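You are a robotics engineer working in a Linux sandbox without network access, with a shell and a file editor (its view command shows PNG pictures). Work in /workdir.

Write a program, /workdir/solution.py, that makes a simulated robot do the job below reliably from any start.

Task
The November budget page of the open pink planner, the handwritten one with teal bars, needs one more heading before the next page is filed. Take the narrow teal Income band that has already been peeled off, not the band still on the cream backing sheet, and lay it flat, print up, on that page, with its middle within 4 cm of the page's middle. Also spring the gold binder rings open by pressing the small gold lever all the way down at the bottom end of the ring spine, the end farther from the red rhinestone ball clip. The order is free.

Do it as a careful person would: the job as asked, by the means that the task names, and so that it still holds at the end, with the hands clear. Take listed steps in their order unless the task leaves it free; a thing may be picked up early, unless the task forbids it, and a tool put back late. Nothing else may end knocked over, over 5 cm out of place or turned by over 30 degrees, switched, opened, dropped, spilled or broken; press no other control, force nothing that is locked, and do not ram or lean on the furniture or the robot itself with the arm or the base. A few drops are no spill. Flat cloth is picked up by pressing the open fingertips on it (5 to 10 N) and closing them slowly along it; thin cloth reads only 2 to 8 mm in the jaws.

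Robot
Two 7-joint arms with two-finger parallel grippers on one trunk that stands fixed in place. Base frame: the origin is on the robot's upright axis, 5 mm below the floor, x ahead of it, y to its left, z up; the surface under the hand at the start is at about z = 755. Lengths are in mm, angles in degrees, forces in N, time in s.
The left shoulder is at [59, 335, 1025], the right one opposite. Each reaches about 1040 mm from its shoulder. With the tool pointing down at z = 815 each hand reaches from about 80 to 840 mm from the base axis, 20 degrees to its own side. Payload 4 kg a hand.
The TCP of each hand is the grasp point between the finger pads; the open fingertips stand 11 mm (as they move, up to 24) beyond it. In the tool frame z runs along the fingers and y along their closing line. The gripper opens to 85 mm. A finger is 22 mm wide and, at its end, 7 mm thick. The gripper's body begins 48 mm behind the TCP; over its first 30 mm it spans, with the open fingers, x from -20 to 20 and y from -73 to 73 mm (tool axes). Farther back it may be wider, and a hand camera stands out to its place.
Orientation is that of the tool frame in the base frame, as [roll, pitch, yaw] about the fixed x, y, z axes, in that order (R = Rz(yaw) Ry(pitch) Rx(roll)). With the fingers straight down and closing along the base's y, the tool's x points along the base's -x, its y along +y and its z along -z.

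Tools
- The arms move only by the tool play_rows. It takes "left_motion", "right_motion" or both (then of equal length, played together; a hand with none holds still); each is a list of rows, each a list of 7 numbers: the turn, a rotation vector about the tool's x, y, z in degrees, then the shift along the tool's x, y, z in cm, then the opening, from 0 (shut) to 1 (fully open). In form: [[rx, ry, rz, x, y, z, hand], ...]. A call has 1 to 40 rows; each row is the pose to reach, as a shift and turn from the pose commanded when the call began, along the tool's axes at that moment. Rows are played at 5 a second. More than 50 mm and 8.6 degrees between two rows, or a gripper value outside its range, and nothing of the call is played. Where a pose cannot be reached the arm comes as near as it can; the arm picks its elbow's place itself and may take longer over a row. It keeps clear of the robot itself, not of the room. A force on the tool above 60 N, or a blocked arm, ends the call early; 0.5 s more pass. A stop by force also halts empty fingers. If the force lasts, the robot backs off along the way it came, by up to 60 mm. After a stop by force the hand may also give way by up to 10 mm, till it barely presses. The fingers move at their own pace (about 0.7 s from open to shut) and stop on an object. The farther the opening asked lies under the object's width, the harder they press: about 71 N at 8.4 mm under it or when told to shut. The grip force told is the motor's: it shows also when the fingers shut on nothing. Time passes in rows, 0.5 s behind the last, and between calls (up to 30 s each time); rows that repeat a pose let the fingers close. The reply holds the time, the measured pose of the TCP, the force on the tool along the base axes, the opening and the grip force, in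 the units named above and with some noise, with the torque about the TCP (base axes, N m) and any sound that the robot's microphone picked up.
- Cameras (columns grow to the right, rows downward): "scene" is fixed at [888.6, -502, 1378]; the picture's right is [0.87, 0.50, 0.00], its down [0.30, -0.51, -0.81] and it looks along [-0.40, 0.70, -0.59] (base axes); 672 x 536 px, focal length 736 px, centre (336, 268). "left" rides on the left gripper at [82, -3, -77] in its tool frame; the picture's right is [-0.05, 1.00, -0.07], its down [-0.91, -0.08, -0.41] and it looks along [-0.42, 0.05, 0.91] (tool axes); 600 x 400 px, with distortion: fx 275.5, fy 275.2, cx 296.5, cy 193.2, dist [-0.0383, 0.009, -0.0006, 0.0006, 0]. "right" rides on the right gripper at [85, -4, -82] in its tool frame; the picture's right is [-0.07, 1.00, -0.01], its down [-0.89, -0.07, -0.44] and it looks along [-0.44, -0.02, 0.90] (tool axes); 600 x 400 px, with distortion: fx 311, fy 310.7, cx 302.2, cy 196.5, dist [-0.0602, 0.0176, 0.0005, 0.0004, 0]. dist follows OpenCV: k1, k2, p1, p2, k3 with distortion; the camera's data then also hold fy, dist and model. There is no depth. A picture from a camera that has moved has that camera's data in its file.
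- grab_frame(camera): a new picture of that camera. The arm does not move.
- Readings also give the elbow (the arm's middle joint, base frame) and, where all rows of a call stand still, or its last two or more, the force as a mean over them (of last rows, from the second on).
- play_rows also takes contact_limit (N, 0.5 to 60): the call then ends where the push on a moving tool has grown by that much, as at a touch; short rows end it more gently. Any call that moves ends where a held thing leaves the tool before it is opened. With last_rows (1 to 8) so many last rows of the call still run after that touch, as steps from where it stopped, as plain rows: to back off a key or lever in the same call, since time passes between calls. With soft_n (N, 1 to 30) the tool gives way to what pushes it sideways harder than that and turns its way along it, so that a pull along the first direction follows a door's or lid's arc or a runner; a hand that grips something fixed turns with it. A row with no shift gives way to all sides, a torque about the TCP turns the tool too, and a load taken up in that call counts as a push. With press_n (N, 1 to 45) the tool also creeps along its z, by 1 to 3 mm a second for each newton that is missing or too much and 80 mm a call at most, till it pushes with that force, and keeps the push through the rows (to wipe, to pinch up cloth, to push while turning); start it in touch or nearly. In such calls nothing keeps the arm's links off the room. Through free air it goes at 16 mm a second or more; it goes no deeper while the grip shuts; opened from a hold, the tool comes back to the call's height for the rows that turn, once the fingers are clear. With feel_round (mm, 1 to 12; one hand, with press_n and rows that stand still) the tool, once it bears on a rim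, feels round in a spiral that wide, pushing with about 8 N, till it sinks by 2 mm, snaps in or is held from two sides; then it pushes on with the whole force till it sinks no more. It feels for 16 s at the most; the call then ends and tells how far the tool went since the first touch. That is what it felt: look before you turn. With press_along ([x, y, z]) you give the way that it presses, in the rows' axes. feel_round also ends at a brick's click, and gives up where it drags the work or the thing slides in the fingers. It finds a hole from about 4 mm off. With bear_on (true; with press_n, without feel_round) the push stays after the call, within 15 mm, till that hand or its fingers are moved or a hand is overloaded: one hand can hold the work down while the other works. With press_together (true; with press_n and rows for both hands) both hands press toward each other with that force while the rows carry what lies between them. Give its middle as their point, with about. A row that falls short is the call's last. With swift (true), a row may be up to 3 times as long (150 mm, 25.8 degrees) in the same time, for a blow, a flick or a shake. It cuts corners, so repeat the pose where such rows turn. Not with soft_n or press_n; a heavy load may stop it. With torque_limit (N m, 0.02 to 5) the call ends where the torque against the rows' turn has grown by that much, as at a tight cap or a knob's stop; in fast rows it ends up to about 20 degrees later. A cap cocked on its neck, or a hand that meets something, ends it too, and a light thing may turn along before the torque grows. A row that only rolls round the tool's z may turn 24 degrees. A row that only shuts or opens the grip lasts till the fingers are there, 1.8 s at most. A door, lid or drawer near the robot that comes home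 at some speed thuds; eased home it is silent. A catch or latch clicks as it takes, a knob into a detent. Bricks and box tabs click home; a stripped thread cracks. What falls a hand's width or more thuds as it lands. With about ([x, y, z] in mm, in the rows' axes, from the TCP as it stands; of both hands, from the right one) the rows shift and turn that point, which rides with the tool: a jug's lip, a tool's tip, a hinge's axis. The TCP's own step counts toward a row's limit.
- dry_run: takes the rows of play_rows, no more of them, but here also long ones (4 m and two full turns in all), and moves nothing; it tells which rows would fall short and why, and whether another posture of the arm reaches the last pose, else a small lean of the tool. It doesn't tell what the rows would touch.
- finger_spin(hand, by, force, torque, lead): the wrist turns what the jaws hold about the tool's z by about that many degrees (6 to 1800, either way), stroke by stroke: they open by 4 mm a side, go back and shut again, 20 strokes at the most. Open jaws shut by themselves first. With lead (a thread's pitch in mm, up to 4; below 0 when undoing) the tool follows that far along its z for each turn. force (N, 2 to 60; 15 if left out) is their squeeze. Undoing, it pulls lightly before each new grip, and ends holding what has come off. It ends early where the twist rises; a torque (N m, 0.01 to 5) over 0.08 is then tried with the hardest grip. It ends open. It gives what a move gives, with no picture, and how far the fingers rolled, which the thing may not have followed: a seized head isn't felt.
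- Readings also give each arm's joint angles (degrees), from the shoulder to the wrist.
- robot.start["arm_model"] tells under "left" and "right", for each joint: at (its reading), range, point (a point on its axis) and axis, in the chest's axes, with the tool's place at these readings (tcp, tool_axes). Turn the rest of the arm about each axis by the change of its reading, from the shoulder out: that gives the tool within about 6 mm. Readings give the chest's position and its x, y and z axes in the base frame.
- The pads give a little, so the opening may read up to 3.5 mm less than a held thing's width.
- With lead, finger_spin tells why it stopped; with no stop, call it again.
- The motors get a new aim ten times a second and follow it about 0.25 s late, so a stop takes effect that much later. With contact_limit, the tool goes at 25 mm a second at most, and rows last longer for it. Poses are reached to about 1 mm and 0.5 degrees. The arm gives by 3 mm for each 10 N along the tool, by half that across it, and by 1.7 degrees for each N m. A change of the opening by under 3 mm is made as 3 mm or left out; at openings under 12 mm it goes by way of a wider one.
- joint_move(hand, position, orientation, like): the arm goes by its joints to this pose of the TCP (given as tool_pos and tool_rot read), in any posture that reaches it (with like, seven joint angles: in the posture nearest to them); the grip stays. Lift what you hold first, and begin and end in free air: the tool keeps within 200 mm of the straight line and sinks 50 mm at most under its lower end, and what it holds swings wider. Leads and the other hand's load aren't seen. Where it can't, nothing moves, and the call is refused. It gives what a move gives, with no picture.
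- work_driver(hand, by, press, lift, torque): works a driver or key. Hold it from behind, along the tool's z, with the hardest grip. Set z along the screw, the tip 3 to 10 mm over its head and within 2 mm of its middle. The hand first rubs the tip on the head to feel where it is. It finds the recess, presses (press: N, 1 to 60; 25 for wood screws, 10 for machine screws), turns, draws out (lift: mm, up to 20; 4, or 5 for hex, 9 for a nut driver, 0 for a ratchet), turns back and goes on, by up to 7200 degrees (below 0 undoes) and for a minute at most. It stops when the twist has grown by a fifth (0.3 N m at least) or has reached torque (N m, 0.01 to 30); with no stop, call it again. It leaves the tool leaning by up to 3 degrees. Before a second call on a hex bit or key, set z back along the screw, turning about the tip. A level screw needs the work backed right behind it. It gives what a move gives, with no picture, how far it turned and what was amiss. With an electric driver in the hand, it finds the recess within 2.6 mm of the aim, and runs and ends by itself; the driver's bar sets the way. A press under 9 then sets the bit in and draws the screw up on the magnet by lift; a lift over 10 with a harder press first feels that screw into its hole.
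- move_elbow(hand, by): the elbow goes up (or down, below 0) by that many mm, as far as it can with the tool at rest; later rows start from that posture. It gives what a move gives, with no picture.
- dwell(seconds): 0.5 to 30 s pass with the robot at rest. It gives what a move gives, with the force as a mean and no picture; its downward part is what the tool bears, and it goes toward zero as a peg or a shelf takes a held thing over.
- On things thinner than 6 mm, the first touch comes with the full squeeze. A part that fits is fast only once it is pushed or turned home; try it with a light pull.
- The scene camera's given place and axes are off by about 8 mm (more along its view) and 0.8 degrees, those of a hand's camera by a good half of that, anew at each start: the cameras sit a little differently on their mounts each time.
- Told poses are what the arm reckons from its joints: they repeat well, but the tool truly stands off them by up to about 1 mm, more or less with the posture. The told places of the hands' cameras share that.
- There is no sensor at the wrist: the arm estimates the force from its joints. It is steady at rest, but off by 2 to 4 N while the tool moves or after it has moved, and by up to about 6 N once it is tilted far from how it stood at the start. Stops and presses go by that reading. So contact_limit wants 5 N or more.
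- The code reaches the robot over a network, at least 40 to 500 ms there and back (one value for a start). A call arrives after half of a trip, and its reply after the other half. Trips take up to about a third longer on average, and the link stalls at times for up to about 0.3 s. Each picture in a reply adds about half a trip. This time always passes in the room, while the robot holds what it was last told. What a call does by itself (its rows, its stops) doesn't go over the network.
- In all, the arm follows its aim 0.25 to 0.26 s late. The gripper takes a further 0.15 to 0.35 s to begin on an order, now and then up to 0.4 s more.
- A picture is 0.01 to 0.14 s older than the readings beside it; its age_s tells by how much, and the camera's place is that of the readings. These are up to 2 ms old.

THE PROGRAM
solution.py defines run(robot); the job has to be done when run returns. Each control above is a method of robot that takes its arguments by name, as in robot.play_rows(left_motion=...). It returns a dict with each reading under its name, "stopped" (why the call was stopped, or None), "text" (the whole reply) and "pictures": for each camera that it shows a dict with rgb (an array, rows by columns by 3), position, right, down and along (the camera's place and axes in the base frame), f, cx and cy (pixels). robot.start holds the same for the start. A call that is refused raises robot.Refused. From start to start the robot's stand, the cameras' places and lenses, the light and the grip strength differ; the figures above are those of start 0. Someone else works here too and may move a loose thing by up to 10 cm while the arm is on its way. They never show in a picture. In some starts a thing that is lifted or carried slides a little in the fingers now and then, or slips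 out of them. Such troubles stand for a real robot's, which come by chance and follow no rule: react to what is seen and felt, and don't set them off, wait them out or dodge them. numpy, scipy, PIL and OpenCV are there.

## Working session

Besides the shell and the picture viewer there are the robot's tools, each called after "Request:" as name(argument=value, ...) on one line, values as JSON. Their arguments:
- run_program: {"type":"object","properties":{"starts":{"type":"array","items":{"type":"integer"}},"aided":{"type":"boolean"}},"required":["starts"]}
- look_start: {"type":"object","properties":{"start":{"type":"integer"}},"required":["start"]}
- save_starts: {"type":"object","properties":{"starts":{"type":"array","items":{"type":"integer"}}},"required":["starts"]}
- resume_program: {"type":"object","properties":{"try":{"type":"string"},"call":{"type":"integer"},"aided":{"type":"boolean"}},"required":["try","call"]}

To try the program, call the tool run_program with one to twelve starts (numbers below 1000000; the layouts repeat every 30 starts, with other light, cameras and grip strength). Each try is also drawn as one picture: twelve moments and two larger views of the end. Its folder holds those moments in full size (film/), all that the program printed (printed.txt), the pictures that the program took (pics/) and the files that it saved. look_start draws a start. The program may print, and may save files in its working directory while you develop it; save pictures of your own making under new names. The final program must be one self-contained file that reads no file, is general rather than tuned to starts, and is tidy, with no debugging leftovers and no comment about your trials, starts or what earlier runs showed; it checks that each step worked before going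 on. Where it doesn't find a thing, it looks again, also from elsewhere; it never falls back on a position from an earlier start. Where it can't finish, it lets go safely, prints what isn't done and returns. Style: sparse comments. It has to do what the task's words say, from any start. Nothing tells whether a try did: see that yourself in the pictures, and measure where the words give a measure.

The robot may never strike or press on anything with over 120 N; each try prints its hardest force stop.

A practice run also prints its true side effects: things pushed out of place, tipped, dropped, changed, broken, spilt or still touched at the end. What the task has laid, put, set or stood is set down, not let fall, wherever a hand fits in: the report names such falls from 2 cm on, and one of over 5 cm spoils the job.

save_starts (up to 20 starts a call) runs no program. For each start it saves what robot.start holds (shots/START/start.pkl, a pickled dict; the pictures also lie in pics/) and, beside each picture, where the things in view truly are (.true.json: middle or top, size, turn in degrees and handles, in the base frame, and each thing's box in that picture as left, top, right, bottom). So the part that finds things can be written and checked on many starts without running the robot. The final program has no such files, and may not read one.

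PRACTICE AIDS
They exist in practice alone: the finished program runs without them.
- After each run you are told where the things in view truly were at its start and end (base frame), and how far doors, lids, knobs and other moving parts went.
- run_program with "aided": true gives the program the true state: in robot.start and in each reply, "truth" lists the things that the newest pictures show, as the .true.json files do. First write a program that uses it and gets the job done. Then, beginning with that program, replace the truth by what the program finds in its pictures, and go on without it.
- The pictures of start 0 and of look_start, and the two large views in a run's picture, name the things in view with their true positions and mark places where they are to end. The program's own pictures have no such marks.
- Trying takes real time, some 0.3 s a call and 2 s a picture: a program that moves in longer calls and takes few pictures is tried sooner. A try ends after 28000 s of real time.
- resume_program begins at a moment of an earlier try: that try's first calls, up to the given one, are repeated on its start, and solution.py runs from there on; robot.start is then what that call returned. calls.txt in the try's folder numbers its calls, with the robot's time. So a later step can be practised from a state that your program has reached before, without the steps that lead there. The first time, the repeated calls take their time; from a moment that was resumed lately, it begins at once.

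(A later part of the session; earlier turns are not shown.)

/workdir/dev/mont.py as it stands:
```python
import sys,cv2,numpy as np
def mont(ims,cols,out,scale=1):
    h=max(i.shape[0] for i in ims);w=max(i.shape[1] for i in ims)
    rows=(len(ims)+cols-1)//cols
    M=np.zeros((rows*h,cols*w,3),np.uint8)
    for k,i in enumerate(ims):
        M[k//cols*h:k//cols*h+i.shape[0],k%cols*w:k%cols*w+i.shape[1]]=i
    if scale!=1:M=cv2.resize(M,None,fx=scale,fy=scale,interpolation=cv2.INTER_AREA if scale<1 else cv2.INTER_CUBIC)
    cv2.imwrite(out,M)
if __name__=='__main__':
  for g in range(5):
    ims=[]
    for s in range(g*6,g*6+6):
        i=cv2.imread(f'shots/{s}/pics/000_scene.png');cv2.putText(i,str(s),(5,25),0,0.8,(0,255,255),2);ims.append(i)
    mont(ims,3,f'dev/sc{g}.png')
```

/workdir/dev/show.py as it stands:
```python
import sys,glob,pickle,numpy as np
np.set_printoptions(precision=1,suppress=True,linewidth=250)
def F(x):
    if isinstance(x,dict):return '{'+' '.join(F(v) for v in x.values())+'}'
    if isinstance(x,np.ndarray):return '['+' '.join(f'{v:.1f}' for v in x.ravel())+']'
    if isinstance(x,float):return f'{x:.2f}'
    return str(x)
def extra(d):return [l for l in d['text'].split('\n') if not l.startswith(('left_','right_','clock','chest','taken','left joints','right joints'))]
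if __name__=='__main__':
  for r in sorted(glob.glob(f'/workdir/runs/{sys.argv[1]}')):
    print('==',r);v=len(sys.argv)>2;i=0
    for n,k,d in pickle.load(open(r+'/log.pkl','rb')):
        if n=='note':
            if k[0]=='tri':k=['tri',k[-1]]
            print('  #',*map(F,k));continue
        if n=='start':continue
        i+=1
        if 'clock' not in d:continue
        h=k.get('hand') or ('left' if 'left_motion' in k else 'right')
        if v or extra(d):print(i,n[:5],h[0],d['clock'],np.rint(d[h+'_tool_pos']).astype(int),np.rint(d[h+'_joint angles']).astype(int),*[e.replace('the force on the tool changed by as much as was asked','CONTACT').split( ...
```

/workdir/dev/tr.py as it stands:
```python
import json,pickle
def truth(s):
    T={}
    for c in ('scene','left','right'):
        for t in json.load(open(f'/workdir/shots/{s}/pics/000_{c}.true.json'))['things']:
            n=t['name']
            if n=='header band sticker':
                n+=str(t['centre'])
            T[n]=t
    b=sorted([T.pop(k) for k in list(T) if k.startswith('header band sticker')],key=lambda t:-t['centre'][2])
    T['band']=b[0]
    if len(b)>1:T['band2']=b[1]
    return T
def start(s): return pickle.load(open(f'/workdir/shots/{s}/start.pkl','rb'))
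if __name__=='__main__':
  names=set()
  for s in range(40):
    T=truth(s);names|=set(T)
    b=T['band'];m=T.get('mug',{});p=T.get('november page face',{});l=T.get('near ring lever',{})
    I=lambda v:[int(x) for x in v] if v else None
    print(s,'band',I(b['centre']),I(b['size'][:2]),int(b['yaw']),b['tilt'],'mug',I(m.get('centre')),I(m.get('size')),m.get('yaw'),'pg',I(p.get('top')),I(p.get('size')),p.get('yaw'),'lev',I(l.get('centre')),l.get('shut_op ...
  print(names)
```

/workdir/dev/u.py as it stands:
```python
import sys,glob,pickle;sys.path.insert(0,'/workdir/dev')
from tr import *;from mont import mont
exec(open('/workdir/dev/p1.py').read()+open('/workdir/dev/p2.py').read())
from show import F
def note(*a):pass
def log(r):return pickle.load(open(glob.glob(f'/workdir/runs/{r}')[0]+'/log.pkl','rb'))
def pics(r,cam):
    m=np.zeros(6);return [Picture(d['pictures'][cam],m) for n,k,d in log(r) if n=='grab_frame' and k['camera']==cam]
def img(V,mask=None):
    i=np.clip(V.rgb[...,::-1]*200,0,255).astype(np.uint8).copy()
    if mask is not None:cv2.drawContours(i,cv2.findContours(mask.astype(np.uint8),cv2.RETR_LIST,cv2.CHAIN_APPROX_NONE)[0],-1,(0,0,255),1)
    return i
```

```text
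truly, at the start (base frame, mm): header band sticker middle [483.0, -37.0, 844.0], turned -96.0 degrees; november page face top [782.0, -45.0, 771.0], turned -65.0 degrees; near ring lever middle [719.0, -167.0, 767.0], turned to 0.0 degrees (shut 0.0, open 27.0); header band sticker middle [556.0, -214.0, 756.0], turned -92.0 degrees; header backing sheet middle [566.0, -215.0, 756.0], turned -92.0 degrees; mug middle [481.0, -64.0, 800.0], turned -96.0 degrees; minus key middle [598.0, 239.0, 771.0], slid to -0.0 (shut 0.0, open 2.0); plus key middle [589.0, 258.0, 771.0], slid to -0.0 (shut 0.0, open 2.0); times key middle [608.0, 220.0, 771.0], slid to -0.0 (shut 0.0, open 2.0); equals key middle [579.0, 277.0, 771.0], slid to -0.0 (shut 0.0, open 2.0); divide key middle [618.0, 201.0, 771.0], slid to -0.0 (shut 0.0, open 2.0); six key middle [619.0, 250.0, 771.0], slid to -0.0 (shut 0.0, open 2.0); three key middle [609.0, 269.0, 771.0], slid to -0.0 (shut 0.0, open 2.0); nine key middle [629.0, 230.0, 771.0], slid to -0.0 (shut 0.0, open 2.0); point key middle [600.0, 288.0, 771.0], slid to -0.0 (shut 0.0, open 2.0); percent key middle [639.0, 211.0, 771.0], slid to -0.0 (shut 0.0, open 2.0)
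truly, at the end (base frame, mm): header band sticker middle [785.0, -45.0, 771.0], turned -67.0 degrees; november page face top [782.0, -45.0, 771.0], turned -65.0 degrees; near ring lever middle [718.0, -167.0, 763.0], turned to 27.0 degrees (shut 0.0, open 27.0); november budget page edge middle [765.0, -21.0, 771.0], turned to 0.0 degrees (shut -50.0, open 50.0); october budget page edge middle [765.0, -20.0, 770.0], turned to -0.1 degrees (shut -50.0, open 50.0); filed pages middle [781.0, -42.0, 765.0], turned to -0.2 degrees (shut 0.0, open 178.0); planner front cover middle [769.0, -15.0, 758.0], turned to -0.0 degrees (shut 90.0, open 0.0); november budget page middle [799.0, -87.0, 771.0], turned to -0.4 degrees (shut 0.0, open 180.0); october budget page middle [799.0, -87.0, 771.0], turned to -0.3 degrees (shut 0.0, open 180.0); oak leaf sticker middle [751.0, 48.0, 760.0], turned -65.0 degrees; mug middle [481.0, -64.0, 800.0], turned -96.0 degrees; binder rings middle [811.0, -107.0, 770.0], turned to 30.0 degrees (shut 0.0, open 30.0); planner spine middle [817.0, -117.0, 759.0], turned to -0.0 degrees (shut 0.0, open 90.0); ring halves middle [823.0, -132.0, 770.0], turned to 30.0 degrees (shut 0.0, open 30.0); leaf sticker strip middle [786.0, -201.0, 773.0], turned -54.0 degrees; header backing sheet middle [566.0, -215.0, 756.0], turned -92.0 degrees
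truly, parts that move: near ring lever turns from 0 (shut) to 27 (open) degrees: 0 at the start, 0 to 27 on the way, 27 at the end; minus key slides from 0 (shut) to 2 (open) mm: -0 at the start, -0 to -0 on the way, -0 at the end; plus key slides from 0 (shut) to 2 (open) mm: -0 at the start, -0 to -0 on the way, -0 at the end; times key slides from 0 (shut) to 2 (open) mm: -0 at the start, -0 to -0 on the way, -0 at the end; equals key slides from 0 (shut) to 2 (open) mm: -0 at the start, -0 to -0 on the way, -0 at the end; divide key slides from 0 (shut) to 2 (open) mm: -0 at the start, -0 to -0 on the way, -0 at the end; six key slides from 0 (shut) to 2 (open) mm: -0 at the start, -0 to -0 on the way, -0 at the end; three key slides from 0 (shut) to 2 (open) mm: -0 at the start, -0 to -0 on the way, -0 at the end

start 13: the program ran to its end; ended at 84 s after 49 calls; force stops 0; side effects: none; picture: runs/010_start13/film.png
truly, at the start (base frame, mm): header band sticker middle [472.0, -17.0, 844.0], turned -80.0 degrees; november page face top [784.0, -12.0, 760.0], turned -64.0 degrees; near ring lever middle [722.0, -134.0, 755.0], turned to 0.0 degrees (shut 0.0, open 27.0); mug middle [483.0, -33.0, 794.0], turned -95.0 degrees; zero key middle [623.0, 201.0, 759.0], slid to -0.0 (shut 0.0, open 2.0); double zero key middle [638.0, 183.0, 759.0], slid to -0.0 (shut 0.0, open 2.0); point key middle [653.0, 165.0, 759.0], slid to -0.0 (shut 0.0, open 2.0); equals key middle [668.0, 147.0, 759.0], slid to -0.0 (shut 0.0, open 2.0); one key middle [639.0, 215.0, 759.0], slid to -0.0 (shut 0.0, open 2.0); two key middle [654.0, 197.0, 759.0], slid to -0.0 (shut 0.0, open 2.0); three key middle [670.0, 179.0, 759.0], slid to -0.0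 (shut 0.0, open 2.0); plus key middle [685.0, 161.0, 759.0], slid to -0.0 (shut 0.0, open 2.0); four key middle [655.0, 229.0, 759.0], slid to -0.0 (shut 0.0, open 2.0); five key middle [671.0, 211.0, 759.0], slid to -0.0 (shut 0.0, open 2.0); six key middle [686.0, 193.0, 759.0], slid to -0.0 (shut 0.0, open 2.0); minus key middle [701.0, 175.0, 759.0], slid to -0.0 (shut 0.0, open 2.0)
truly, at the end (base frame, mm): header band sticker middle [785.0, -12.0, 760.0], turned -67.0 degrees; november page face top [784.0, -12.0, 760.0], turned -64.0 degrees; near ring lever middle [721.0, -135.0, 751.0], turned to 27.0 degrees (shut 0.0, open 27.0); november budget page edge middle [767.0, 12.0, 759.0], turned to 0.0 degrees (shut -50.0, open 50.0); october budget page edge middle [767.0, 13.0, 759.0], turned to -0.1 degrees (shut -50.0, open 50.0); filed pages middle [783.0, -9.0, 753.0], turned to -0.2 degrees (shut 0.0, open 178.0); planner front cover middle [771.0, 19.0, 746.0], turned to -0.0 degrees (shut 90.0, open 0.0); mug middle [483.0, -33.0, 794.0], turned -95.0 degrees; oak leaf sticker middle [752.0, 81.0, 748.0], turned -64.0 degrees; november budget page middle [802.0, -54.0, 760.0], turned to -0.4 degrees (shut 0.0, open 180.0); equals key middle [668.0, 147.0, 759.0], slid to -0.0 (shut 0.0, open 2.0); header backing sheet middle [601.0, -166.0, 744.0], turned -76.0 degrees; binder rings middle [814.0, -73.0, 759.0], turned to 30.0 degrees (shut 0.0, open 30.0); header band sticker middle [591.0, -168.0, 745.0], turned -76.0 degrees; plus key middle [685.0, 161.0, 759.0], slid to -0.0 (shut 0.0, open 2.0); minus key middle [701.0, 175.0, 759.0], slid to -0.0 (shut 0.0, open 2.0)
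truly, parts that move: near ring lever turns from 0 (shut) to 27 (open) degrees: 0 at the start, 0 to 27 on the way, 27 at the end; zero key slides from 0 (shut) to 2 (open) mm: -0 at the start, -0 to -0 on the way, -0 at the end; double zero key slides from 0 (shut) to 2 (open) mm: -0 at the start, -0 to -0 on the way, -0 at the end; point key slides from 0 (shut) to 2 (open) mm: -0 at the start, -0 to -0 on the way, -0 at the end; equals key slides from 0 (shut) to 2 (open) mm: -0 at the start, -0 to -0 on the way, -0 at the end; one key slides from 0 (shut) to 2 (open) mm: -0 at the start, -0 to -0 on the way, -0 at the end; two key slides from 0 (shut) to 2 (open) mm: -0 at the start, -0 to -0 on the way, -0 at the end; three key slides from 0 (shut) to 2 (open) mm: -0 at the start, -0 to -0 on the way, -0 at the end

start 14: the program ran to its end; ended at 84 s after 49 calls; force stops 0; side effects: none; picture: runs/010_start14/film.png
truly, at the start (base frame, mm): header band sticker middle [455.0, 50.0, 836.0], turned -93.0 degrees; november page face top [754.0, 55.0, 762.0], turned -62.0 degrees; near ring lever middle [697.0, -69.0, 758.0], turned to 0.0 degrees (shut 0.0, open 27.0); header band sticker middle [537.0, -124.0, 747.0], turned -89.0 degrees; header backing sheet middle [547.0, -124.0, 747.0], turned -89.0 degrees; washi tape roll middle [585.0, -341.0, 756.0], turned -112.0 degrees; washi tape roll middle [554.0, -383.0, 756.0], turned -62.0 degrees; equals key middle [531.0, 285.0, 762.0], slid to -0.0 (shut 0.0, open 2.0); plus key middle [552.0, 281.0, 762.0], slid to -0.0 (shut 0.0, open 2.0); point key middle [536.0, 308.0, 762.0], slid to -0.0 (shut 0.0, open 2.0); patterned tray middle [592.0, -379.0, 753.0], turned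 -81.0 degrees; three key middle [557.0, 304.0, 762.0], slid to -0.0 (shut 0.0, open 2.0); minus key middle [574.0, 276.0, 762.0], slid to -0.0 (shut 0.0, open 2.0); double zero key middle [541.0, 331.0, 762.0], slid to -0.0 (shut 0.0, open 2.0); six key middle [578.0, 299.0, 762.0], slid to -0.0 (shut 0.0, open 2.0); two key middle [562.0, 327.0, 762.0], slid to -0.0 (shut 0.0, open 2.0)
truly, at the end (base frame, mm): header band sticker middle [755.0, 58.0, 762.0], turned -64.0 degrees; november page face top [754.0, 55.0, 762.0], turned -62.0 degrees; near ring lever middle [696.0, -69.0, 754.0], turned to 27.0 degrees (shut 0.0, open 27.0); november budget page edge middle [736.0, 79.0, 762.0], turned to 0.0 degrees (shut -50.0, open 50.0); october budget page edge middle [736.0, 80.0, 761.0], turned to -0.1 degrees (shut -50.0, open 50.0); filed pages middle [753.0, 59.0, 756.0], turned to -0.2 degrees (shut 0.0, open 178.0); planner front cover middle [740.0, 86.0, 749.0], turned to -0.0 degrees (shut 90.0, open 0.0); november budget page middle [773.0, 15.0, 762.0], turned to -0.4 degrees (shut 0.0, open 180.0); mug middle [454.0, 21.0, 792.0], turned -93.0 degrees; oak leaf sticker middle [719.0, 147.0, 751.0], turned -62.0 degrees; binder rings middle [786.0, -4.0, 761.0], turned to 30.0 degrees (shut 0.0, open 30.0); planner spine middle [792.0, -14.0, 750.0], turned to -0.0 degrees (shut 0.0, open 90.0); ring halves middle [799.0, -29.0, 761.0], turned to 30.0 degrees (shut 0.0, open 30.0); header backing sheet middle [547.0, -124.0, 747.0], turned -89.0 degrees; header band sticker middle [537.0, -124.0, 747.0], turned -89.0 degrees; leaf sticker strip middle [765.0, -100.0, 763.0], turned -52.0 degrees
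truly, parts that move: near ring lever turns from 0 (shut) to 27 (open) degrees: 0 at the start, 0 to 27 on the way, 27 at the end; equals key slides from 0 (shut) to 2 (open) mm: -0 at the start, -0 to -0 on the way, -0 at the end; plus key slides from 0 (shut) to 2 (open) mm: -0 at the start, -0 to -0 on the way, -0 at the end; point key slides from 0 (shut) to 2 (open) mm: -0 at the start, -0 to -0 on the way, -0 at the end; three key slides from 0 (shut) to 2 (open) mm: -0 at the start, -0 to -0 on the way, -0 at the end; minus key slides from 0 (shut) to 2 (open) mm: -0 at the start, -0 to -0 on the way, -0 at the end; double zero key slides from 0 (shut) to 2 (open) mm: -0 at the start, -0 to -0 on the way, -0 at the end; six key slides from 0 (shut) to 2 (open) mm: -0 at the start, -0 to -0 on the way, -0 at the end

start 15: the program ran to its end; ended at 85 s after 49 calls; force stops 0; side effects: none; picture: runs/010_start15/film.png
truly, at the start (base frame, mm): header band sticker middle [489.0, 50.0, 854.0], turned -106.0 degrees; november page face top [785.0, 32.0, 770.0], turned -66.0 degrees; near ring lever middle [719.0, -89.0, 766.0], turned to 0.0 degrees (shut 0.0, open 27.0); washi tape roll middle [577.0, -330.0, 764.0], turned -99.0 degrees; header band sticker middle [528.0, -138.0, 756.0], turned -102.0 degrees; header backing sheet middle [537.0, -141.0, 755.0], turned -102.0 degrees; washi tape roll middle [628.0, -316.0, 764.0], turned -149.0 degrees; patterned tray middle [610.0, -351.0, 762.0], turned -118.0 degrees; washi tape roll middle [587.0, -382.0, 764.0], turned -49.0 degrees; washi tape roll middle [640.0, -375.0, 765.0], turned 1.0 degrees; mug middle [483.0, 18.0, 804.0], turned -97.0 degrees; leaf sticker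 strip middle [786.0, -124.0, 772.0], turned -55.0 degrees; equals key middle [640.0, 335.0, 770.0], slid to -0.0 (shut 0.0, open 2.0); leaf strip first bend middle [801.0, -145.0, 774.0], turned to 14.9 degrees (shut -100.0, open 150.0); leaf strip second bend middle [811.0, -160.0, 776.0], turned to -15.3 degrees (shut -100.0, open 150.0); head bend of the punched page middle [811.0, -157.0, 771.0], turned to -2.5 degrees (shut -120.0, open 120.0)
truly, at the end (base frame, mm): header band sticker middle [786.0, 35.0, 771.0], turned -67.0 degrees; november page face top [785.0, 32.0, 770.0], turned -66.0 degrees; near ring lever middle [719.0, -89.0, 762.0], turned to 27.0 degrees (shut 0.0, open 27.0); november budget page edge middle [768.0, 57.0, 770.0], turned to 0.0 degrees (shut -50.0, open 50.0); october budget page edge middle [769.0, 57.0, 769.0], turned to -0.1 degrees (shut -50.0, open 50.0); filed pages middle [784.0, 35.0, 764.0], turned to -0.2 degrees (shut 0.0, open 178.0); planner front cover middle [773.0, 63.0, 757.0], turned to -0.0 degrees (shut 90.0, open 0.0); november budget page middle [801.0, -10.0, 770.0], turned to -0.4 degrees (shut 0.0, open 180.0); oak leaf sticker middle [755.0, 126.0, 759.0], turned -66.0 degrees; mug middle [483.0, 18.0, 804.0], turned -97.0 degrees; binder rings middle [813.0, -30.0, 769.0], turned to 30.0 degrees (shut 0.0, open 30.0); planner spine middle [819.0, -40.0, 758.0], turned to -0.0 degrees (shut 0.0, open 90.0); ring halves middle [824.0, -56.0, 769.0], turned to 30.0 degrees (shut 0.0, open 30.0); leaf sticker strip middle [786.0, -124.0, 772.0], turned -55.0 degrees; lined page middle [834.0, -78.0, 770.0], turned to -0.4 degrees (shut 0.0, open 180.0); header backing sheet middle [537.0, -141.0, 755.0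], turned -102.0 degrees
truly, parts that move: near ring lever turns from 0 (shut) to 27 (open) degrees: 0 at the start, 0 to 27 on the way, 27 at the end; equals key slides from 0 (shut) to 2 (open) mm: -0 at the start, -0 to -0 on the way, -0 at the end; leaf strip first bend turns from -100 (shut) to 150 (open) degrees: 14.9 at the start, 14.9 to 14.9 on the way, 14.9 at the end; leaf strip second bend turns from -100 (shut) to 150 (open) degrees: -15.3 at the start, -15.5 to -15.3 on the way, -15.5 at the end; head bend of the punched page turns from -120 (shut) to 120 (open) degrees: -2.5 at the start, -2.5 to -2.3 on the way, -2.3 at the end; november budget page edge turns from -50 (shut) to 50 (open) degrees: 0 at the start, 0 to 0.1 on the way, 0 at the end; october budget page edge turns from -50 (shut) to 50 (open) degrees: -0.1 at the start, -0.1 to -0 on the way, -0.1 at the end; november budget page turns from 0 (shut) to 180 (open) degrees: -0.4 at the start, -0.4 to -0.4 on the way, -0.4 at the end

start 16: the program ran to its end; ended at 89 s after 49 calls; force stops 0; side effects: none; picture: runs/010_start16/film.png
truly, at the start (base frame, mm): header band sticker middle [455.0, 57.0, 838.0], turned -88.0 degrees; november page face top [752.0, 86.0, 763.0], turned -57.0 degrees; near ring lever middle [705.0, -42.0, 758.0], turned to 0.0 degrees (shut 0.0, open 27.0); header band sticker middle [550.0, -110.0, 748.0], turned -84.0 degrees; header backing sheet middle [560.0, -110.0, 748.0], turned -84.0 degrees; mug middle [456.0, 31.0, 793.0], turned -88.0 degrees; washi tape roll middle [616.0, -345.0, 757.0], turned -53.0 degrees; washi tape roll middle [678.0, -325.0, 757.0], turned 97.0 degrees; equals key middle [577.0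, 359.0, 762.0], slid to -0.0 (shut 0.0, open 2.0); plus key middle [593.0, 345.0, 762.0], slid to -0.0 (shut 0.0, open 2.0); patterned tray middle [655.0, -360.0, 754.0], turned -22.0 degrees; minus key middle [610.0, 331.0, 762.0], slid to -0.0 (shut 0.0, open 2.0); leaf sticker strip middle [776.0, -68.0, 764.0], turned -47.0 degrees; point key middle [592.0, 377.0, 762.0], slid to -0.0 (shut 0.0, open 2.0); times key middle [626.0, 317.0, 762.0], slid to -0.0 (shut 0.0, open 2.0); three key middle [609.0, 363.0, 762.0], slid to -0.0 (shut 0.0, open 2.0)
truly, at the end (base frame, mm): header band sticker middle [753.0, 87.0, 763.0], turned -60.0 degrees; november page face top [752.0, 86.0, 763.0], turned -57.0 degrees; near ring lever middle [705.0, -43.0, 754.0], turned to 27.0 degrees (shut 0.0, open 27.0); november budget page edge middle [733.0, 109.0, 762.0], turned to 0.0 degrees (shut -50.0, open 50.0); october budget page edge middle [733.0, 109.0, 762.0], turned to -0.1 degrees (shut -50.0, open 50.0); filed pages middle [751.0, 90.0, 756.0], turned to -0.2 degrees (shut 0.0, open 178.0); planner front cover middle [736.0, 115.0, 749.0], turned to -0.0 degrees (shut 90.0, open 0.0); november budget page middle [775.0, 47.0, 763.0], turned to -0.4 degrees (shut 0.0, open 180.0); oak leaf sticker middle [710.0, 175.0, 751.0], turned -57.0 degrees; mug middle [456.0, 31.0, 793.0], turned -88.0 degrees; binder rings middle [789.0, 29.0, 762.0], turned to 30.0 degrees (shut 0.0, open 30.0); planner spine middle [797.0, 20.0, 751.0], turned to -0.0 degrees (shut 0.0, open 90.0); ring halves middle [804.0, 5.0, 762.0], turned to 30.0 degrees (shut 0.0, open 30.0); header backing sheet middle [560.0, -110.0, 748.0], turned -84.0 degrees; leaf sticker strip middle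 [776.0, -68.0, 764.0], turned -47.0 degrees; header band sticker middle [550.0, -110.0, 748.0], turned -84.0 degrees
truly, parts that move: near ring lever turns from 0 (shut) to 27 (open) degrees: 0 at the start, 0 to 27 on the way, 27 at the end; equals key slides from 0 (shut) to 2 (open) mm: -0 at the start, -0 to -0 on the way, -0 at the end; plus key slides from 0 (shut) to 2 (open) mm: -0 at the start, -0 to -0 on the way, -0 at the end; minus key slides from 0 (shut) to 2 (open) mm: -0 at the start, -0 to -0 on the way, -0 at the end; point key slides from 0 (shut) to 2 (open) mm: -0 at the start, -0 to -0 on the way, -0 at the end; times key slides from 0 (shut) to 2 (open) mm: -0 at the start, -0 to -0 on the way, -0 at the end; three key slides from 0 (shut) to 2 (open) mm: -0 at the start, -0 to -0 on the way, -0 at the end; november budget page edge turns from -50 (shut) to 50 (open) degrees: 0 at the start, 0 to 0.1 on the way, 0 at the end

start 17: the program ran to its end; ended at 103 s after 49 calls; force stops 0; side effects: none; picture: runs/010_start17/film.png
truly, at the start (base frame, mm): header band sticker middle [528.0, 61.0, 851.0], turned -95.0 degrees; november page face top [826.0, 57.0, 775.0], turned -64.0 degrees; near ring lever middle [765.0, -66.0, 770.0], turned to 0.0 degrees (shut 0.0, open 27.0); mug middle [526.0, 34.0, 805.0], turned -95.0 degrees; zero key middle [684.0, 318.0, 774.0], slid to -0.0 (shut 0.0, open 2.0); double zero key middle [700.0, 301.0, 774.0], slid to -0.0 (shut 0.0, open 2.0); point key middle [716.0, 284.0, 774.0], slid to -0.0 (shut 0.0, open 2.0); one key middle [699.0, 333.0, 774.0], slid to -0.0 (shut 0.0, open 2.0); two key middle [715.0, 316.0, 774.0], slid to -0.0 (shut 0.0, open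 2.0); equals key middle [732.0, 267.0, 774.0], slid to -0.0 (shut 0.0, open 2.0); three key middle [732.0, 299.0, 774.0], slid to -0.0 (shut 0.0, open 2.0); four key middle [715.0, 348.0, 774.0], slid to -0.0 (shut 0.0, open 2.0); five key middle [731.0, 331.0, 774.0], slid to -0.0 (shut 0.0, open 2.0); header band sticker middle [604.0, -116.0, 760.0], turned -91.0 degrees; plus key middle [748.0, 282.0, 774.0], slid to -0.0 (shut 0.0, open 2.0); header backing sheet middle [614.0, -116.0, 759.0], turned -91.0 degrees
truly, at the end (base frame, mm): header band sticker middle [827.0, 57.0, 775.0], turned -66.0 degrees; november page face top [826.0, 57.0, 775.0], turned -64.0 degrees; near ring lever middle [765.0, -66.0, 766.0], turned to 27.0 degrees (shut 0.0, open 27.0); november budget page edge middle [809.0, 81.0, 774.0], turned to 0.0 degrees (shut -50.0, open 50.0); october budget page edge middle [810.0, 82.0, 774.0], turned to -0.1 degrees (shut -50.0, open 50.0); filed pages middle [825.0, 60.0, 768.0], turned to -0.2 degrees (shut 0.0, open 178.0); planner front cover middle [814.0, 87.0, 761.0], turned to -0.0 degrees (shut 90.0, open 0.0); november budget page middle [845.0, 15.0, 775.0], turned to -0.4 degrees (shut 0.0, open 180.0); oak leaf sticker middle [794.0, 150.0, 763.0], turned -64.0 degrees; mug middle [526.0, 34.0, 805.0], turned -95.0 degrees; binder rings middle [857.0, -4.0, 774.0], turned to 30.0 degrees (shut 0.0, open 30.0); planner spine middle [863.0, -14.0, 763.0], turned to -0.0 degrees (shut 0.0, open 90.0); ring halves middle [869.0, -29.0, 774.0], turned to 30.0 degrees (shut 0.0, open 30.0); header backing sheet middle [614.0, -116.0, 759.0], turned -91.0 degrees; leaf sticker strip middle [833.0, -99.0, 776.0], turned -54.0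 degrees; header band sticker middle [604.0, -116.0, 760.0], turned -91.0 degrees
truly, parts that move: near ring lever turns from 0 (shut) to 27 (open) degrees: 0 at the start, 0 to 27 on the way, 27 at the end; zero key slides from 0 (shut) to 2 (open) mm: -0 at the start, -0 to -0 on the way, -0 at the end; double zero key slides from 0 (shut) to 2 (open) mm: -0 at the start, -0 to -0 on the way, -0 at the end; point key slides from 0 (shut) to 2 (open) mm: -0 at the start, -0 to -0 on the way, -0 at the end; one key slides from 0 (shut) to 2 (open) mm: -0 at the start, -0 to -0 on the way, -0 at the end; two key slides from 0 (shut) to 2 (open) mm: -0 at the start, -0 to -0 on the way, -0 at the end; equals key slides from 0 (shut) to 2 (open) mm: -0 at the start, -0 to -0 on the way, -0 at the end; three key slides from 0 (shut) to 2 (open) mm: -0 at the start, -0 to -0 on the way, -0 at the end

start 18: the program ran to its end; ended at 106 s after 49 calls; force stops 0; side effects: none; picture: runs/010_start18/film.png
truly, at the start (base frame, mm): header band sticker middle [472.0, 87.0, 846.0], turned -90.0 degrees; november page face top [770.0, 107.0, 759.0], turned -59.0 degrees; near ring lever middle [719.0, -20.0, 755.0], turned to 0.0 degrees (shut 0.0, open 27.0); header band sticker middle [562.0, -83.0, 744.0], turned -86.0 degrees; header backing sheet middle [572.0, -83.0, 744.0], turned -86.0 degrees; washi tape roll middle [635.0, -249.0, 753.0], turned -70.0 degrees; washi tape roll middle [639.0, -301.0, 753.0], turned -20.0 degrees; patterned tray middle [665.0, -273.0, 750.0], turned -39.0 degrees; mug middle [472.0, 59.0, 795.0], turned -90.0 degrees; washi tape roll middle [694.0, -249.0, 752.0], turned 80.0 degrees; equals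 key middle [582.0, 287.0, 759.0], slid to -0.0 (shut 0.0, open 2.0); point key middle [582.0, 311.0, 759.0], slid to -0.0 (shut 0.0, open 2.0); double zero key middle [581.0, 334.0, 759.0], slid to -0.0 (shut 0.0, open 2.0); zero key middle [581.0, 358.0, 759.0], slid to -0.0 (shut 0.0, open 2.0); plus key middle [603.0, 287.0, 759.0], slid to -0.0 (shut 0.0, open 2.0); three key middle [603.0, 311.0, 759.0], slid to -0.0 (shut 0.0, open 2.0)
truly, at the end (base frame, mm): header band sticker middle [768.0, 105.0, 759.0], turned -62.0 degrees; november page face top [770.0, 107.0, 759.0], turned -59.0 degrees; near ring lever middle [718.0, -21.0, 751.0], turned to 27.0 degrees (shut 0.0, open 27.0); november budget page edge middle [750.0, 130.0, 759.0], turned to 0.0 degrees (shut -50.0, open 50.0); october budget page edge middle [751.0, 131.0, 758.0], turned to -0.1 degrees (shut -50.0, open 50.0); filed pages middle [768.0, 110.0, 752.0], turned to -0.2 degrees (shut 0.0, open 178.0); planner front cover middle [754.0, 137.0, 745.0], turned to -0.0 degrees (shut 90.0, open 0.0); mug middle [472.0, 59.0, 795.0], turned -90.0 degrees; november budget page middle [791.0, 67.0, 759.0], turned to -0.4 degrees (shut 0.0, open 180.0); oak leaf sticker middle [730.0, 197.0, 748.0], turned -59.0 degrees; binder rings middle [805.0, 49.0, 758.0], turned to 30.0 degrees (shut 0.0, open 30.0); planner spine middle [812.0, 40.0, 747.0], turned to -0.0 degrees (shut 0.0, open 90.0); ring halves middle [819.0, 25.0, 758.0], turned to 30.0 degrees (shut 0.0, open 30.0); header backing sheet middle [572.0, -83.0, 744.0], turned -86.0 degrees; header band sticker middle [562.0, -83.0, 744.0], turned -86.0 degrees; leaf sticker strip middle [789.0, -47.0, 760.0], turned -49.0 degrees
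truly, parts that move: near ring lever turns from 0 (shut) to 27 (open) degrees: 0 at the start, 0 to 27 on the way, 27 at the end; equals key slides from 0 (shut) to 2 (open) mm: -0 at the start, -0 to -0 on the way, -0 at the end; point key slides from 0 (shut) to 2 (open) mm: -0 at the start, -0 to -0 on the way, -0 at the end; double zero key slides from 0 (shut) to 2 (open) mm: -0 at the start, -0 to -0 on the way, -0 at the end; zero key slides from 0 (shut) to 2 (open) mm: -0 at the start, -0 to -0 on the way, -0 at the end; plus key slides from 0 (shut) to 2 (open) mm: -0 at the start, -0 to -0 on the way, -0 at the end; three key slides from 0 (shut) to 2 (open) mm: -0 at the start, -0 to -0 on the way, -0 at the end; leaf strip first bend turns from -100 (shut) to 150 (open) degrees: 14.9 at the start, 14.9 to 14.9 on the way, 14.9 at the end

start 19: the program ran to its end; ended at 105 s after 49 calls; force stops 0; side effects: none; picture: runs/010_start19/film.png
truly, at the start (base frame, mm): header band sticker middle [509.0, 41.0, 851.0], turned -85.0 degrees; november page face top [803.0, 89.0, 775.0], turned -54.0 degrees; near ring lever middle [765.0, -43.0, 771.0], turned to 0.0 degrees (shut 0.0, open 27.0); equals key middle [571.0, 254.0, 774.0], slid to -0.0 (shut 0.0, open 2.0); point key middle [561.0, 275.0, 774.0], slid to -0.0 (shut 0.0, open 2.0); plus key middle [590.0, 264.0, 774.0], slid to -0.0 (shut 0.0, open 2.0); double zero key middle [550.0, 296.0, 774.0], slid to -0.0 (shut 0.0, open 2.0); three key middle [580.0, 285.0, 774.0], slid to -0.0 (shut 0.0, open 2.0); mug middle [512.0, 12.0, 805.0], turned -85.0 degrees; minus key middle [610.0, 274.0, 774.0], slid to -0.0 (shut 0.0, open 2.0); two key middle [569.0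, 306.0, 774.0], slid to -0.0 (shut 0.0, open 2.0); zero key middle [539.0, 317.0, 774.0], slid to -0.0 (shut 0.0, open 2.0); six key middle [599.0, 295.0, 774.0], slid to -0.0 (shut 0.0, open 2.0); one key middle [559.0, 327.0, 774.0], slid to -0.0 (shut 0.0, open 2.0); five key middle [588.0, 316.0, 774.0], slid to -0.0 (shut 0.0, open 2.0); times key middle [629.0, 283.0, 774.0], slid to -0.0 (shut 0.0, open 2.0)
truly, at the end (base frame, mm): header band sticker middle [796.0, 85.0, 775.0], turned -50.0 degrees; november page face top [803.0, 89.0, 775.0], turned -54.0 degrees; near ring lever middle [764.0, -43.0, 766.0], turned to 27.0 degrees (shut 0.0, open 27.0); november budget page edge middle [782.0, 110.0, 774.0], turned to 0.0 degrees (shut -50.0, open 50.0); october budget page edge middle [782.0, 110.0, 774.0], turned to -0.1 degrees (shut -50.0, open 50.0); filed pages middle [802.0, 92.0, 768.0], turned to -0.2 degrees (shut 0.0, open 178.0); planner front cover middle [785.0, 117.0, 761.0], turned to -0.0 degrees (shut 90.0, open 0.0); november budget page middle [829.0, 51.0, 775.0], turned to -0.4 degrees (shut 0.0, open 180.0); oak leaf sticker middle [755.0, 175.0, 763.0], turned -54.0 degrees; mug middle [512.0, 12.0, 805.0], turned -85.0 degrees; binder rings middle [844.0, 34.0, 774.0], turned to 30.0 degrees (shut 0.0, open 30.0); divide key middle [648.0, 293.0, 774.0], slid to -0.0 (shut 0.0, open 2.0); times key middle [629.0, 283.0, 774.0], slid to -0.0 (shut 0.0, open 2.0); plus key middle [590.0, 264.0, 774.0], slid to -0.0 (shut 0.0, open 2.0); percent key middle [637.0, 314.0, 774.0], slid to -0.0 (shut 0.0, open 2.0); nine key middle [618.0, 304.0, 774.0], slid to -0.0 (shut 0.0, open 2.0)
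truly, parts that move: near ring lever turns from 0 (shut) to 27 (open) degrees: 0 at the start, 0 to 27 on the way, 27 at the end; equals key slides from 0 (shut) to 2 (open) mm: -0 at the start, -0 to -0 on the way, -0 at the end; point key slides from 0 (shut) to 2 (open) mm: -0 at the start, -0 to -0 on the way, -0 at the end; plus key slides from 0 (shut) to 2 (open) mm: -0 at the start, -0 to -0 on the way, -0 at the end; double zero key slides from 0 (shut) to 2 (open) mm: -0 at the start, -0 to -0 on the way, -0 at the end; three key slides from 0 (shut) to 2 (open) mm: -0 at the start, -0 to -0 on the way, -0 at the end; minus key slides from 0 (shut) to 2 (open) mm: -0 at the start, -0 to -0 on the way, -0 at the end; two key slides from 0 (shut) to 2 (open) mm: -0 at the start, -0 to -0 on the way, -0 at the end

start 21: the program ran to its end; ended at 92 s after 49 calls; force stops 0; side effects: none; picture: runs/010_start21/film.png
truly, at the start (base frame, mm): header band sticker middle [533.0, 23.0, 844.0], turned -85.0 degrees; november page face top [828.0, 69.0, 770.0], turned -54.0 degrees; near ring lever middle [789.0, -63.0, 766.0], turned to 0.0 degrees (shut 0.0, open 27.0); zero key middle [602.0, 267.0, 769.0], slid to -0.0 (shut 0.0, open 2.0); double zero key middle [619.0, 250.0, 769.0], slid to -0.0 (shut 0.0, open 2.0); one key middle [618.0, 282.0, 769.0], slid to -0.0 (shut 0.0, open 2.0); point key middle [635.0, 233.0, 769.0], slid to -0.0 (shut 0.0, open 2.0); two key middle [634.0, 265.0, 769.0], slid to -0.0 (shut 0.0, open 2.0); equals key middle [651.0, 216.0, 769.0], slid to -0.0 (shut 0.0, open 2.0); three key middle [650.0, 248.0, 769.0], slid to -0.0 (shut 0.0, open 2.0); four key middle [633.0, 297.0, 769.0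], slid to -0.0 (shut 0.0, open 2.0); five key middle [650.0, 280.0, 769.0], slid to -0.0 (shut 0.0, open 2.0); plus key middle [667.0, 231.0, 769.0], slid to -0.0 (shut 0.0, open 2.0); six key middle [666.0, 263.0, 769.0], slid to -0.0 (shut 0.0, open 2.0); seven key middle [649.0, 312.0, 769.0], slid to -0.0 (shut 0.0, open 2.0); header band sticker middle [638.0, -139.0, 755.0], turned -81.0 degrees
truly, at the end (base frame, mm): header band sticker middle [821.0, 65.0, 770.0], turned -54.0 degrees; november page face top [828.0, 69.0, 770.0], turned -54.0 degrees; near ring lever middle [788.0, -63.0, 761.0], turned to 27.0 degrees (shut 0.0, open 27.0); november budget page edge middle [807.0, 90.0, 769.0], turned to 0.0 degrees (shut -50.0, open 50.0); october budget page edge middle [807.0, 90.0, 769.0], turned to -0.1 degrees (shut -50.0, open 50.0); filed pages middle [827.0, 72.0, 763.0], turned to -0.2 degrees (shut 0.0, open 178.0); planner front cover middle [810.0, 97.0, 756.0], turned to -0.0 degrees (shut 90.0, open 0.0); november budget page middle [853.0, 31.0, 770.0], turned to -0.4 degrees (shut 0.0, open 180.0); oak leaf sticker middle [781.0, 155.0, 758.0], turned -54.0 degrees; mug middle [536.0, -5.0, 799.0], turned -85.0 degrees; binder rings middle [868.0, 14.0, 769.0], turned to 30.0 degrees (shut 0.0, open 30.0); planner spine middle [876.0, 5.0, 758.0], turned to -0.0 degrees (shut 0.0, open 90.0); ring halves middle [885.0, -9.0, 769.0], turned to 30.0 degrees (shut 0.0, open 30.0); header backing sheet middle [648.0, -138.0, 755.0], turned -81.0 degrees; leaf sticker strip middle [861.0, -83.0, 771.0], turned -44.0 degrees; plus key middle [667.0, 231.0, 769.0], slid to -0.0 (shut 0.0, open 2.0)
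truly, parts that move: near ring lever turns from 0 (shut) to 27 (open) degrees: 0 at the start, 0 to 27 on the way, 27 at the end; zero key slides from 0 (shut) to 2 (open) mm: -0 at the start, -0 to -0 on the way, -0 at the end; double zero key slides from 0 (shut) to 2 (open) mm: -0 at the start, -0 to -0 on the way, -0 at the end; one key slides from 0 (shut) to 2 (open) mm: -0 at the start, -0 to -0 on the way, -0 at the end; point key slides from 0 (shut) to 2 (open) mm: -0 at the start, -0 to -0 on the way, -0 at the end; two key slides from 0 (shut) to 2 (open) mm: -0 at the start, -0 to -0 on the way, -0 at the end; equals key slides from 0 (shut) to 2 (open) mm: -0 at the start, -0 to -0 on the way, -0 at the end; three key slides from 0 (shut) to 2 (open) mm: -0 at the start, -0 to -0 on the way, -0 at the end
```

```bash
cd /workdir/dev; cat > t6.py <<'E'
from u import *
from show import extra
for r in sorted(glob.glob(f'/workdir/runs/{sys.argv[1]}')):
    L=pickle.load(open(r+'/log.pkl','rb'));N={k[0]:k for n,k,d in L if n=='note'}
    ex=[e[:60] for n,k,d in L if n not in('note','start') and 'clock' in d for e in extra(d) if 'changed by as much' not in e and 'heard: click' not in e]
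    f=lambda h:None if h is None else F(h[1][[0,2]])
    print(r.split('/')[-1],f(N['held'][1]),f(N['held'][2]),f(N['page again'][2]),f(N['low'][1]),'pg',[F(x[:2]) for x in N['page again'][1]],np.rint(N['page again'][3]),'dn',F(N['down'][1][2]),'laid',N['laid'][1] and F(N['laid'][1]['length']),ex)
E
python3 t6.py '010_*'
```

```text
010_start10 [-105.1 12.0] [-106.4 12.0] [-105.0 12.5] None pg ['[-0.0 0.1]'] [78. 46.] dn 12.04 laid 122.50 []
010_start11 [-107.3 12.0] [-106.8 11.4] [-108.2 12.3] None pg ['[-0.3 -0.9]'] [45. 77.] dn 13.80 laid 123.50 []
010_start12 [-108.5 12.0] [-108.2 12.8] [-110.7 12.7] None pg ['[-0.2 -1.2]'] [ 44.  76. 193.] dn 11.64 laid 124.00 []
010_start13 [-116.2 12.0] [-116.0 13.1] [-115.9 14.2] None pg ['[-0.8 -1.7]'] [ 44. 199.] dn 11.91 laid 124.50 []
010_start14 [-112.9 12.0] [-113.4 12.9] [-113.8 12.0] None pg ['[0.1 -0.7]'] [ 78.  45. 192.] dn 10.56 laid 124.00 []
010_start15 [-106.4 12.0] [-107.0 11.7] [-104.3 12.3] None pg ['[-1.5 -1.3]'] [ 44.  76. 198.] dn 13.77 laid 123.50 []
010_start16 [-107.9 12.0] [-108.8 10.2] [-109.9 9.9] None pg ['[0.6 -0.4]'] [ 80.  47. 192.] dn 13.80 laid 124.50 []
010_start17 [-109.1 12.0] [-110.0 11.0] [-107.8 10.3] None pg ['[-1.4 1.6]'] [ 47.  79. 185.] dn 12.41 laid 124.50 []
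010_start18 [-108.8 12.0] [-108.9 11.2] [-110.0 12.2] None pg ['[-0.3 0.6]'] [ 79.  47. 193.] dn 12.13 laid 122.50 []
010_start19 [-112.1 12.0] [-113.3 11.8] [-112.3 10.8] None pg ['[0.3 -0.5]'] [48.] dn 12.54 laid 126.50 []
010_start21 [-107.7 12.0] [-108.0 11.9] [-104.6 11.3] None pg ['[-0.8 0.1]'] [78. 45.] dn 11.30 laid 123.50 []
010_start9 [-109.7 12.0] [-109.7 11.3] [-110.1 11.9] None pg ['[-0.1 -0.2]'] [79. 47.] dn 12.43 laid 123.50 []
```

```bash
cd /workdir; python3 - <<'E'
import sys,glob;sys.path.insert(0,'dev')
from mont import *
ims=[]
for r in ('010_start19','010_start12'):
    for f in sorted(glob.glob(f'runs/{r}/pics/*left.png'))[-3:]:ims.append(cv2.imread(f))
ims=[ims[i] for i in (0,3,1,4,2,5)]
mont(ims,2,'dev/a.png',1.0)
E
```

```text
(no output)
```

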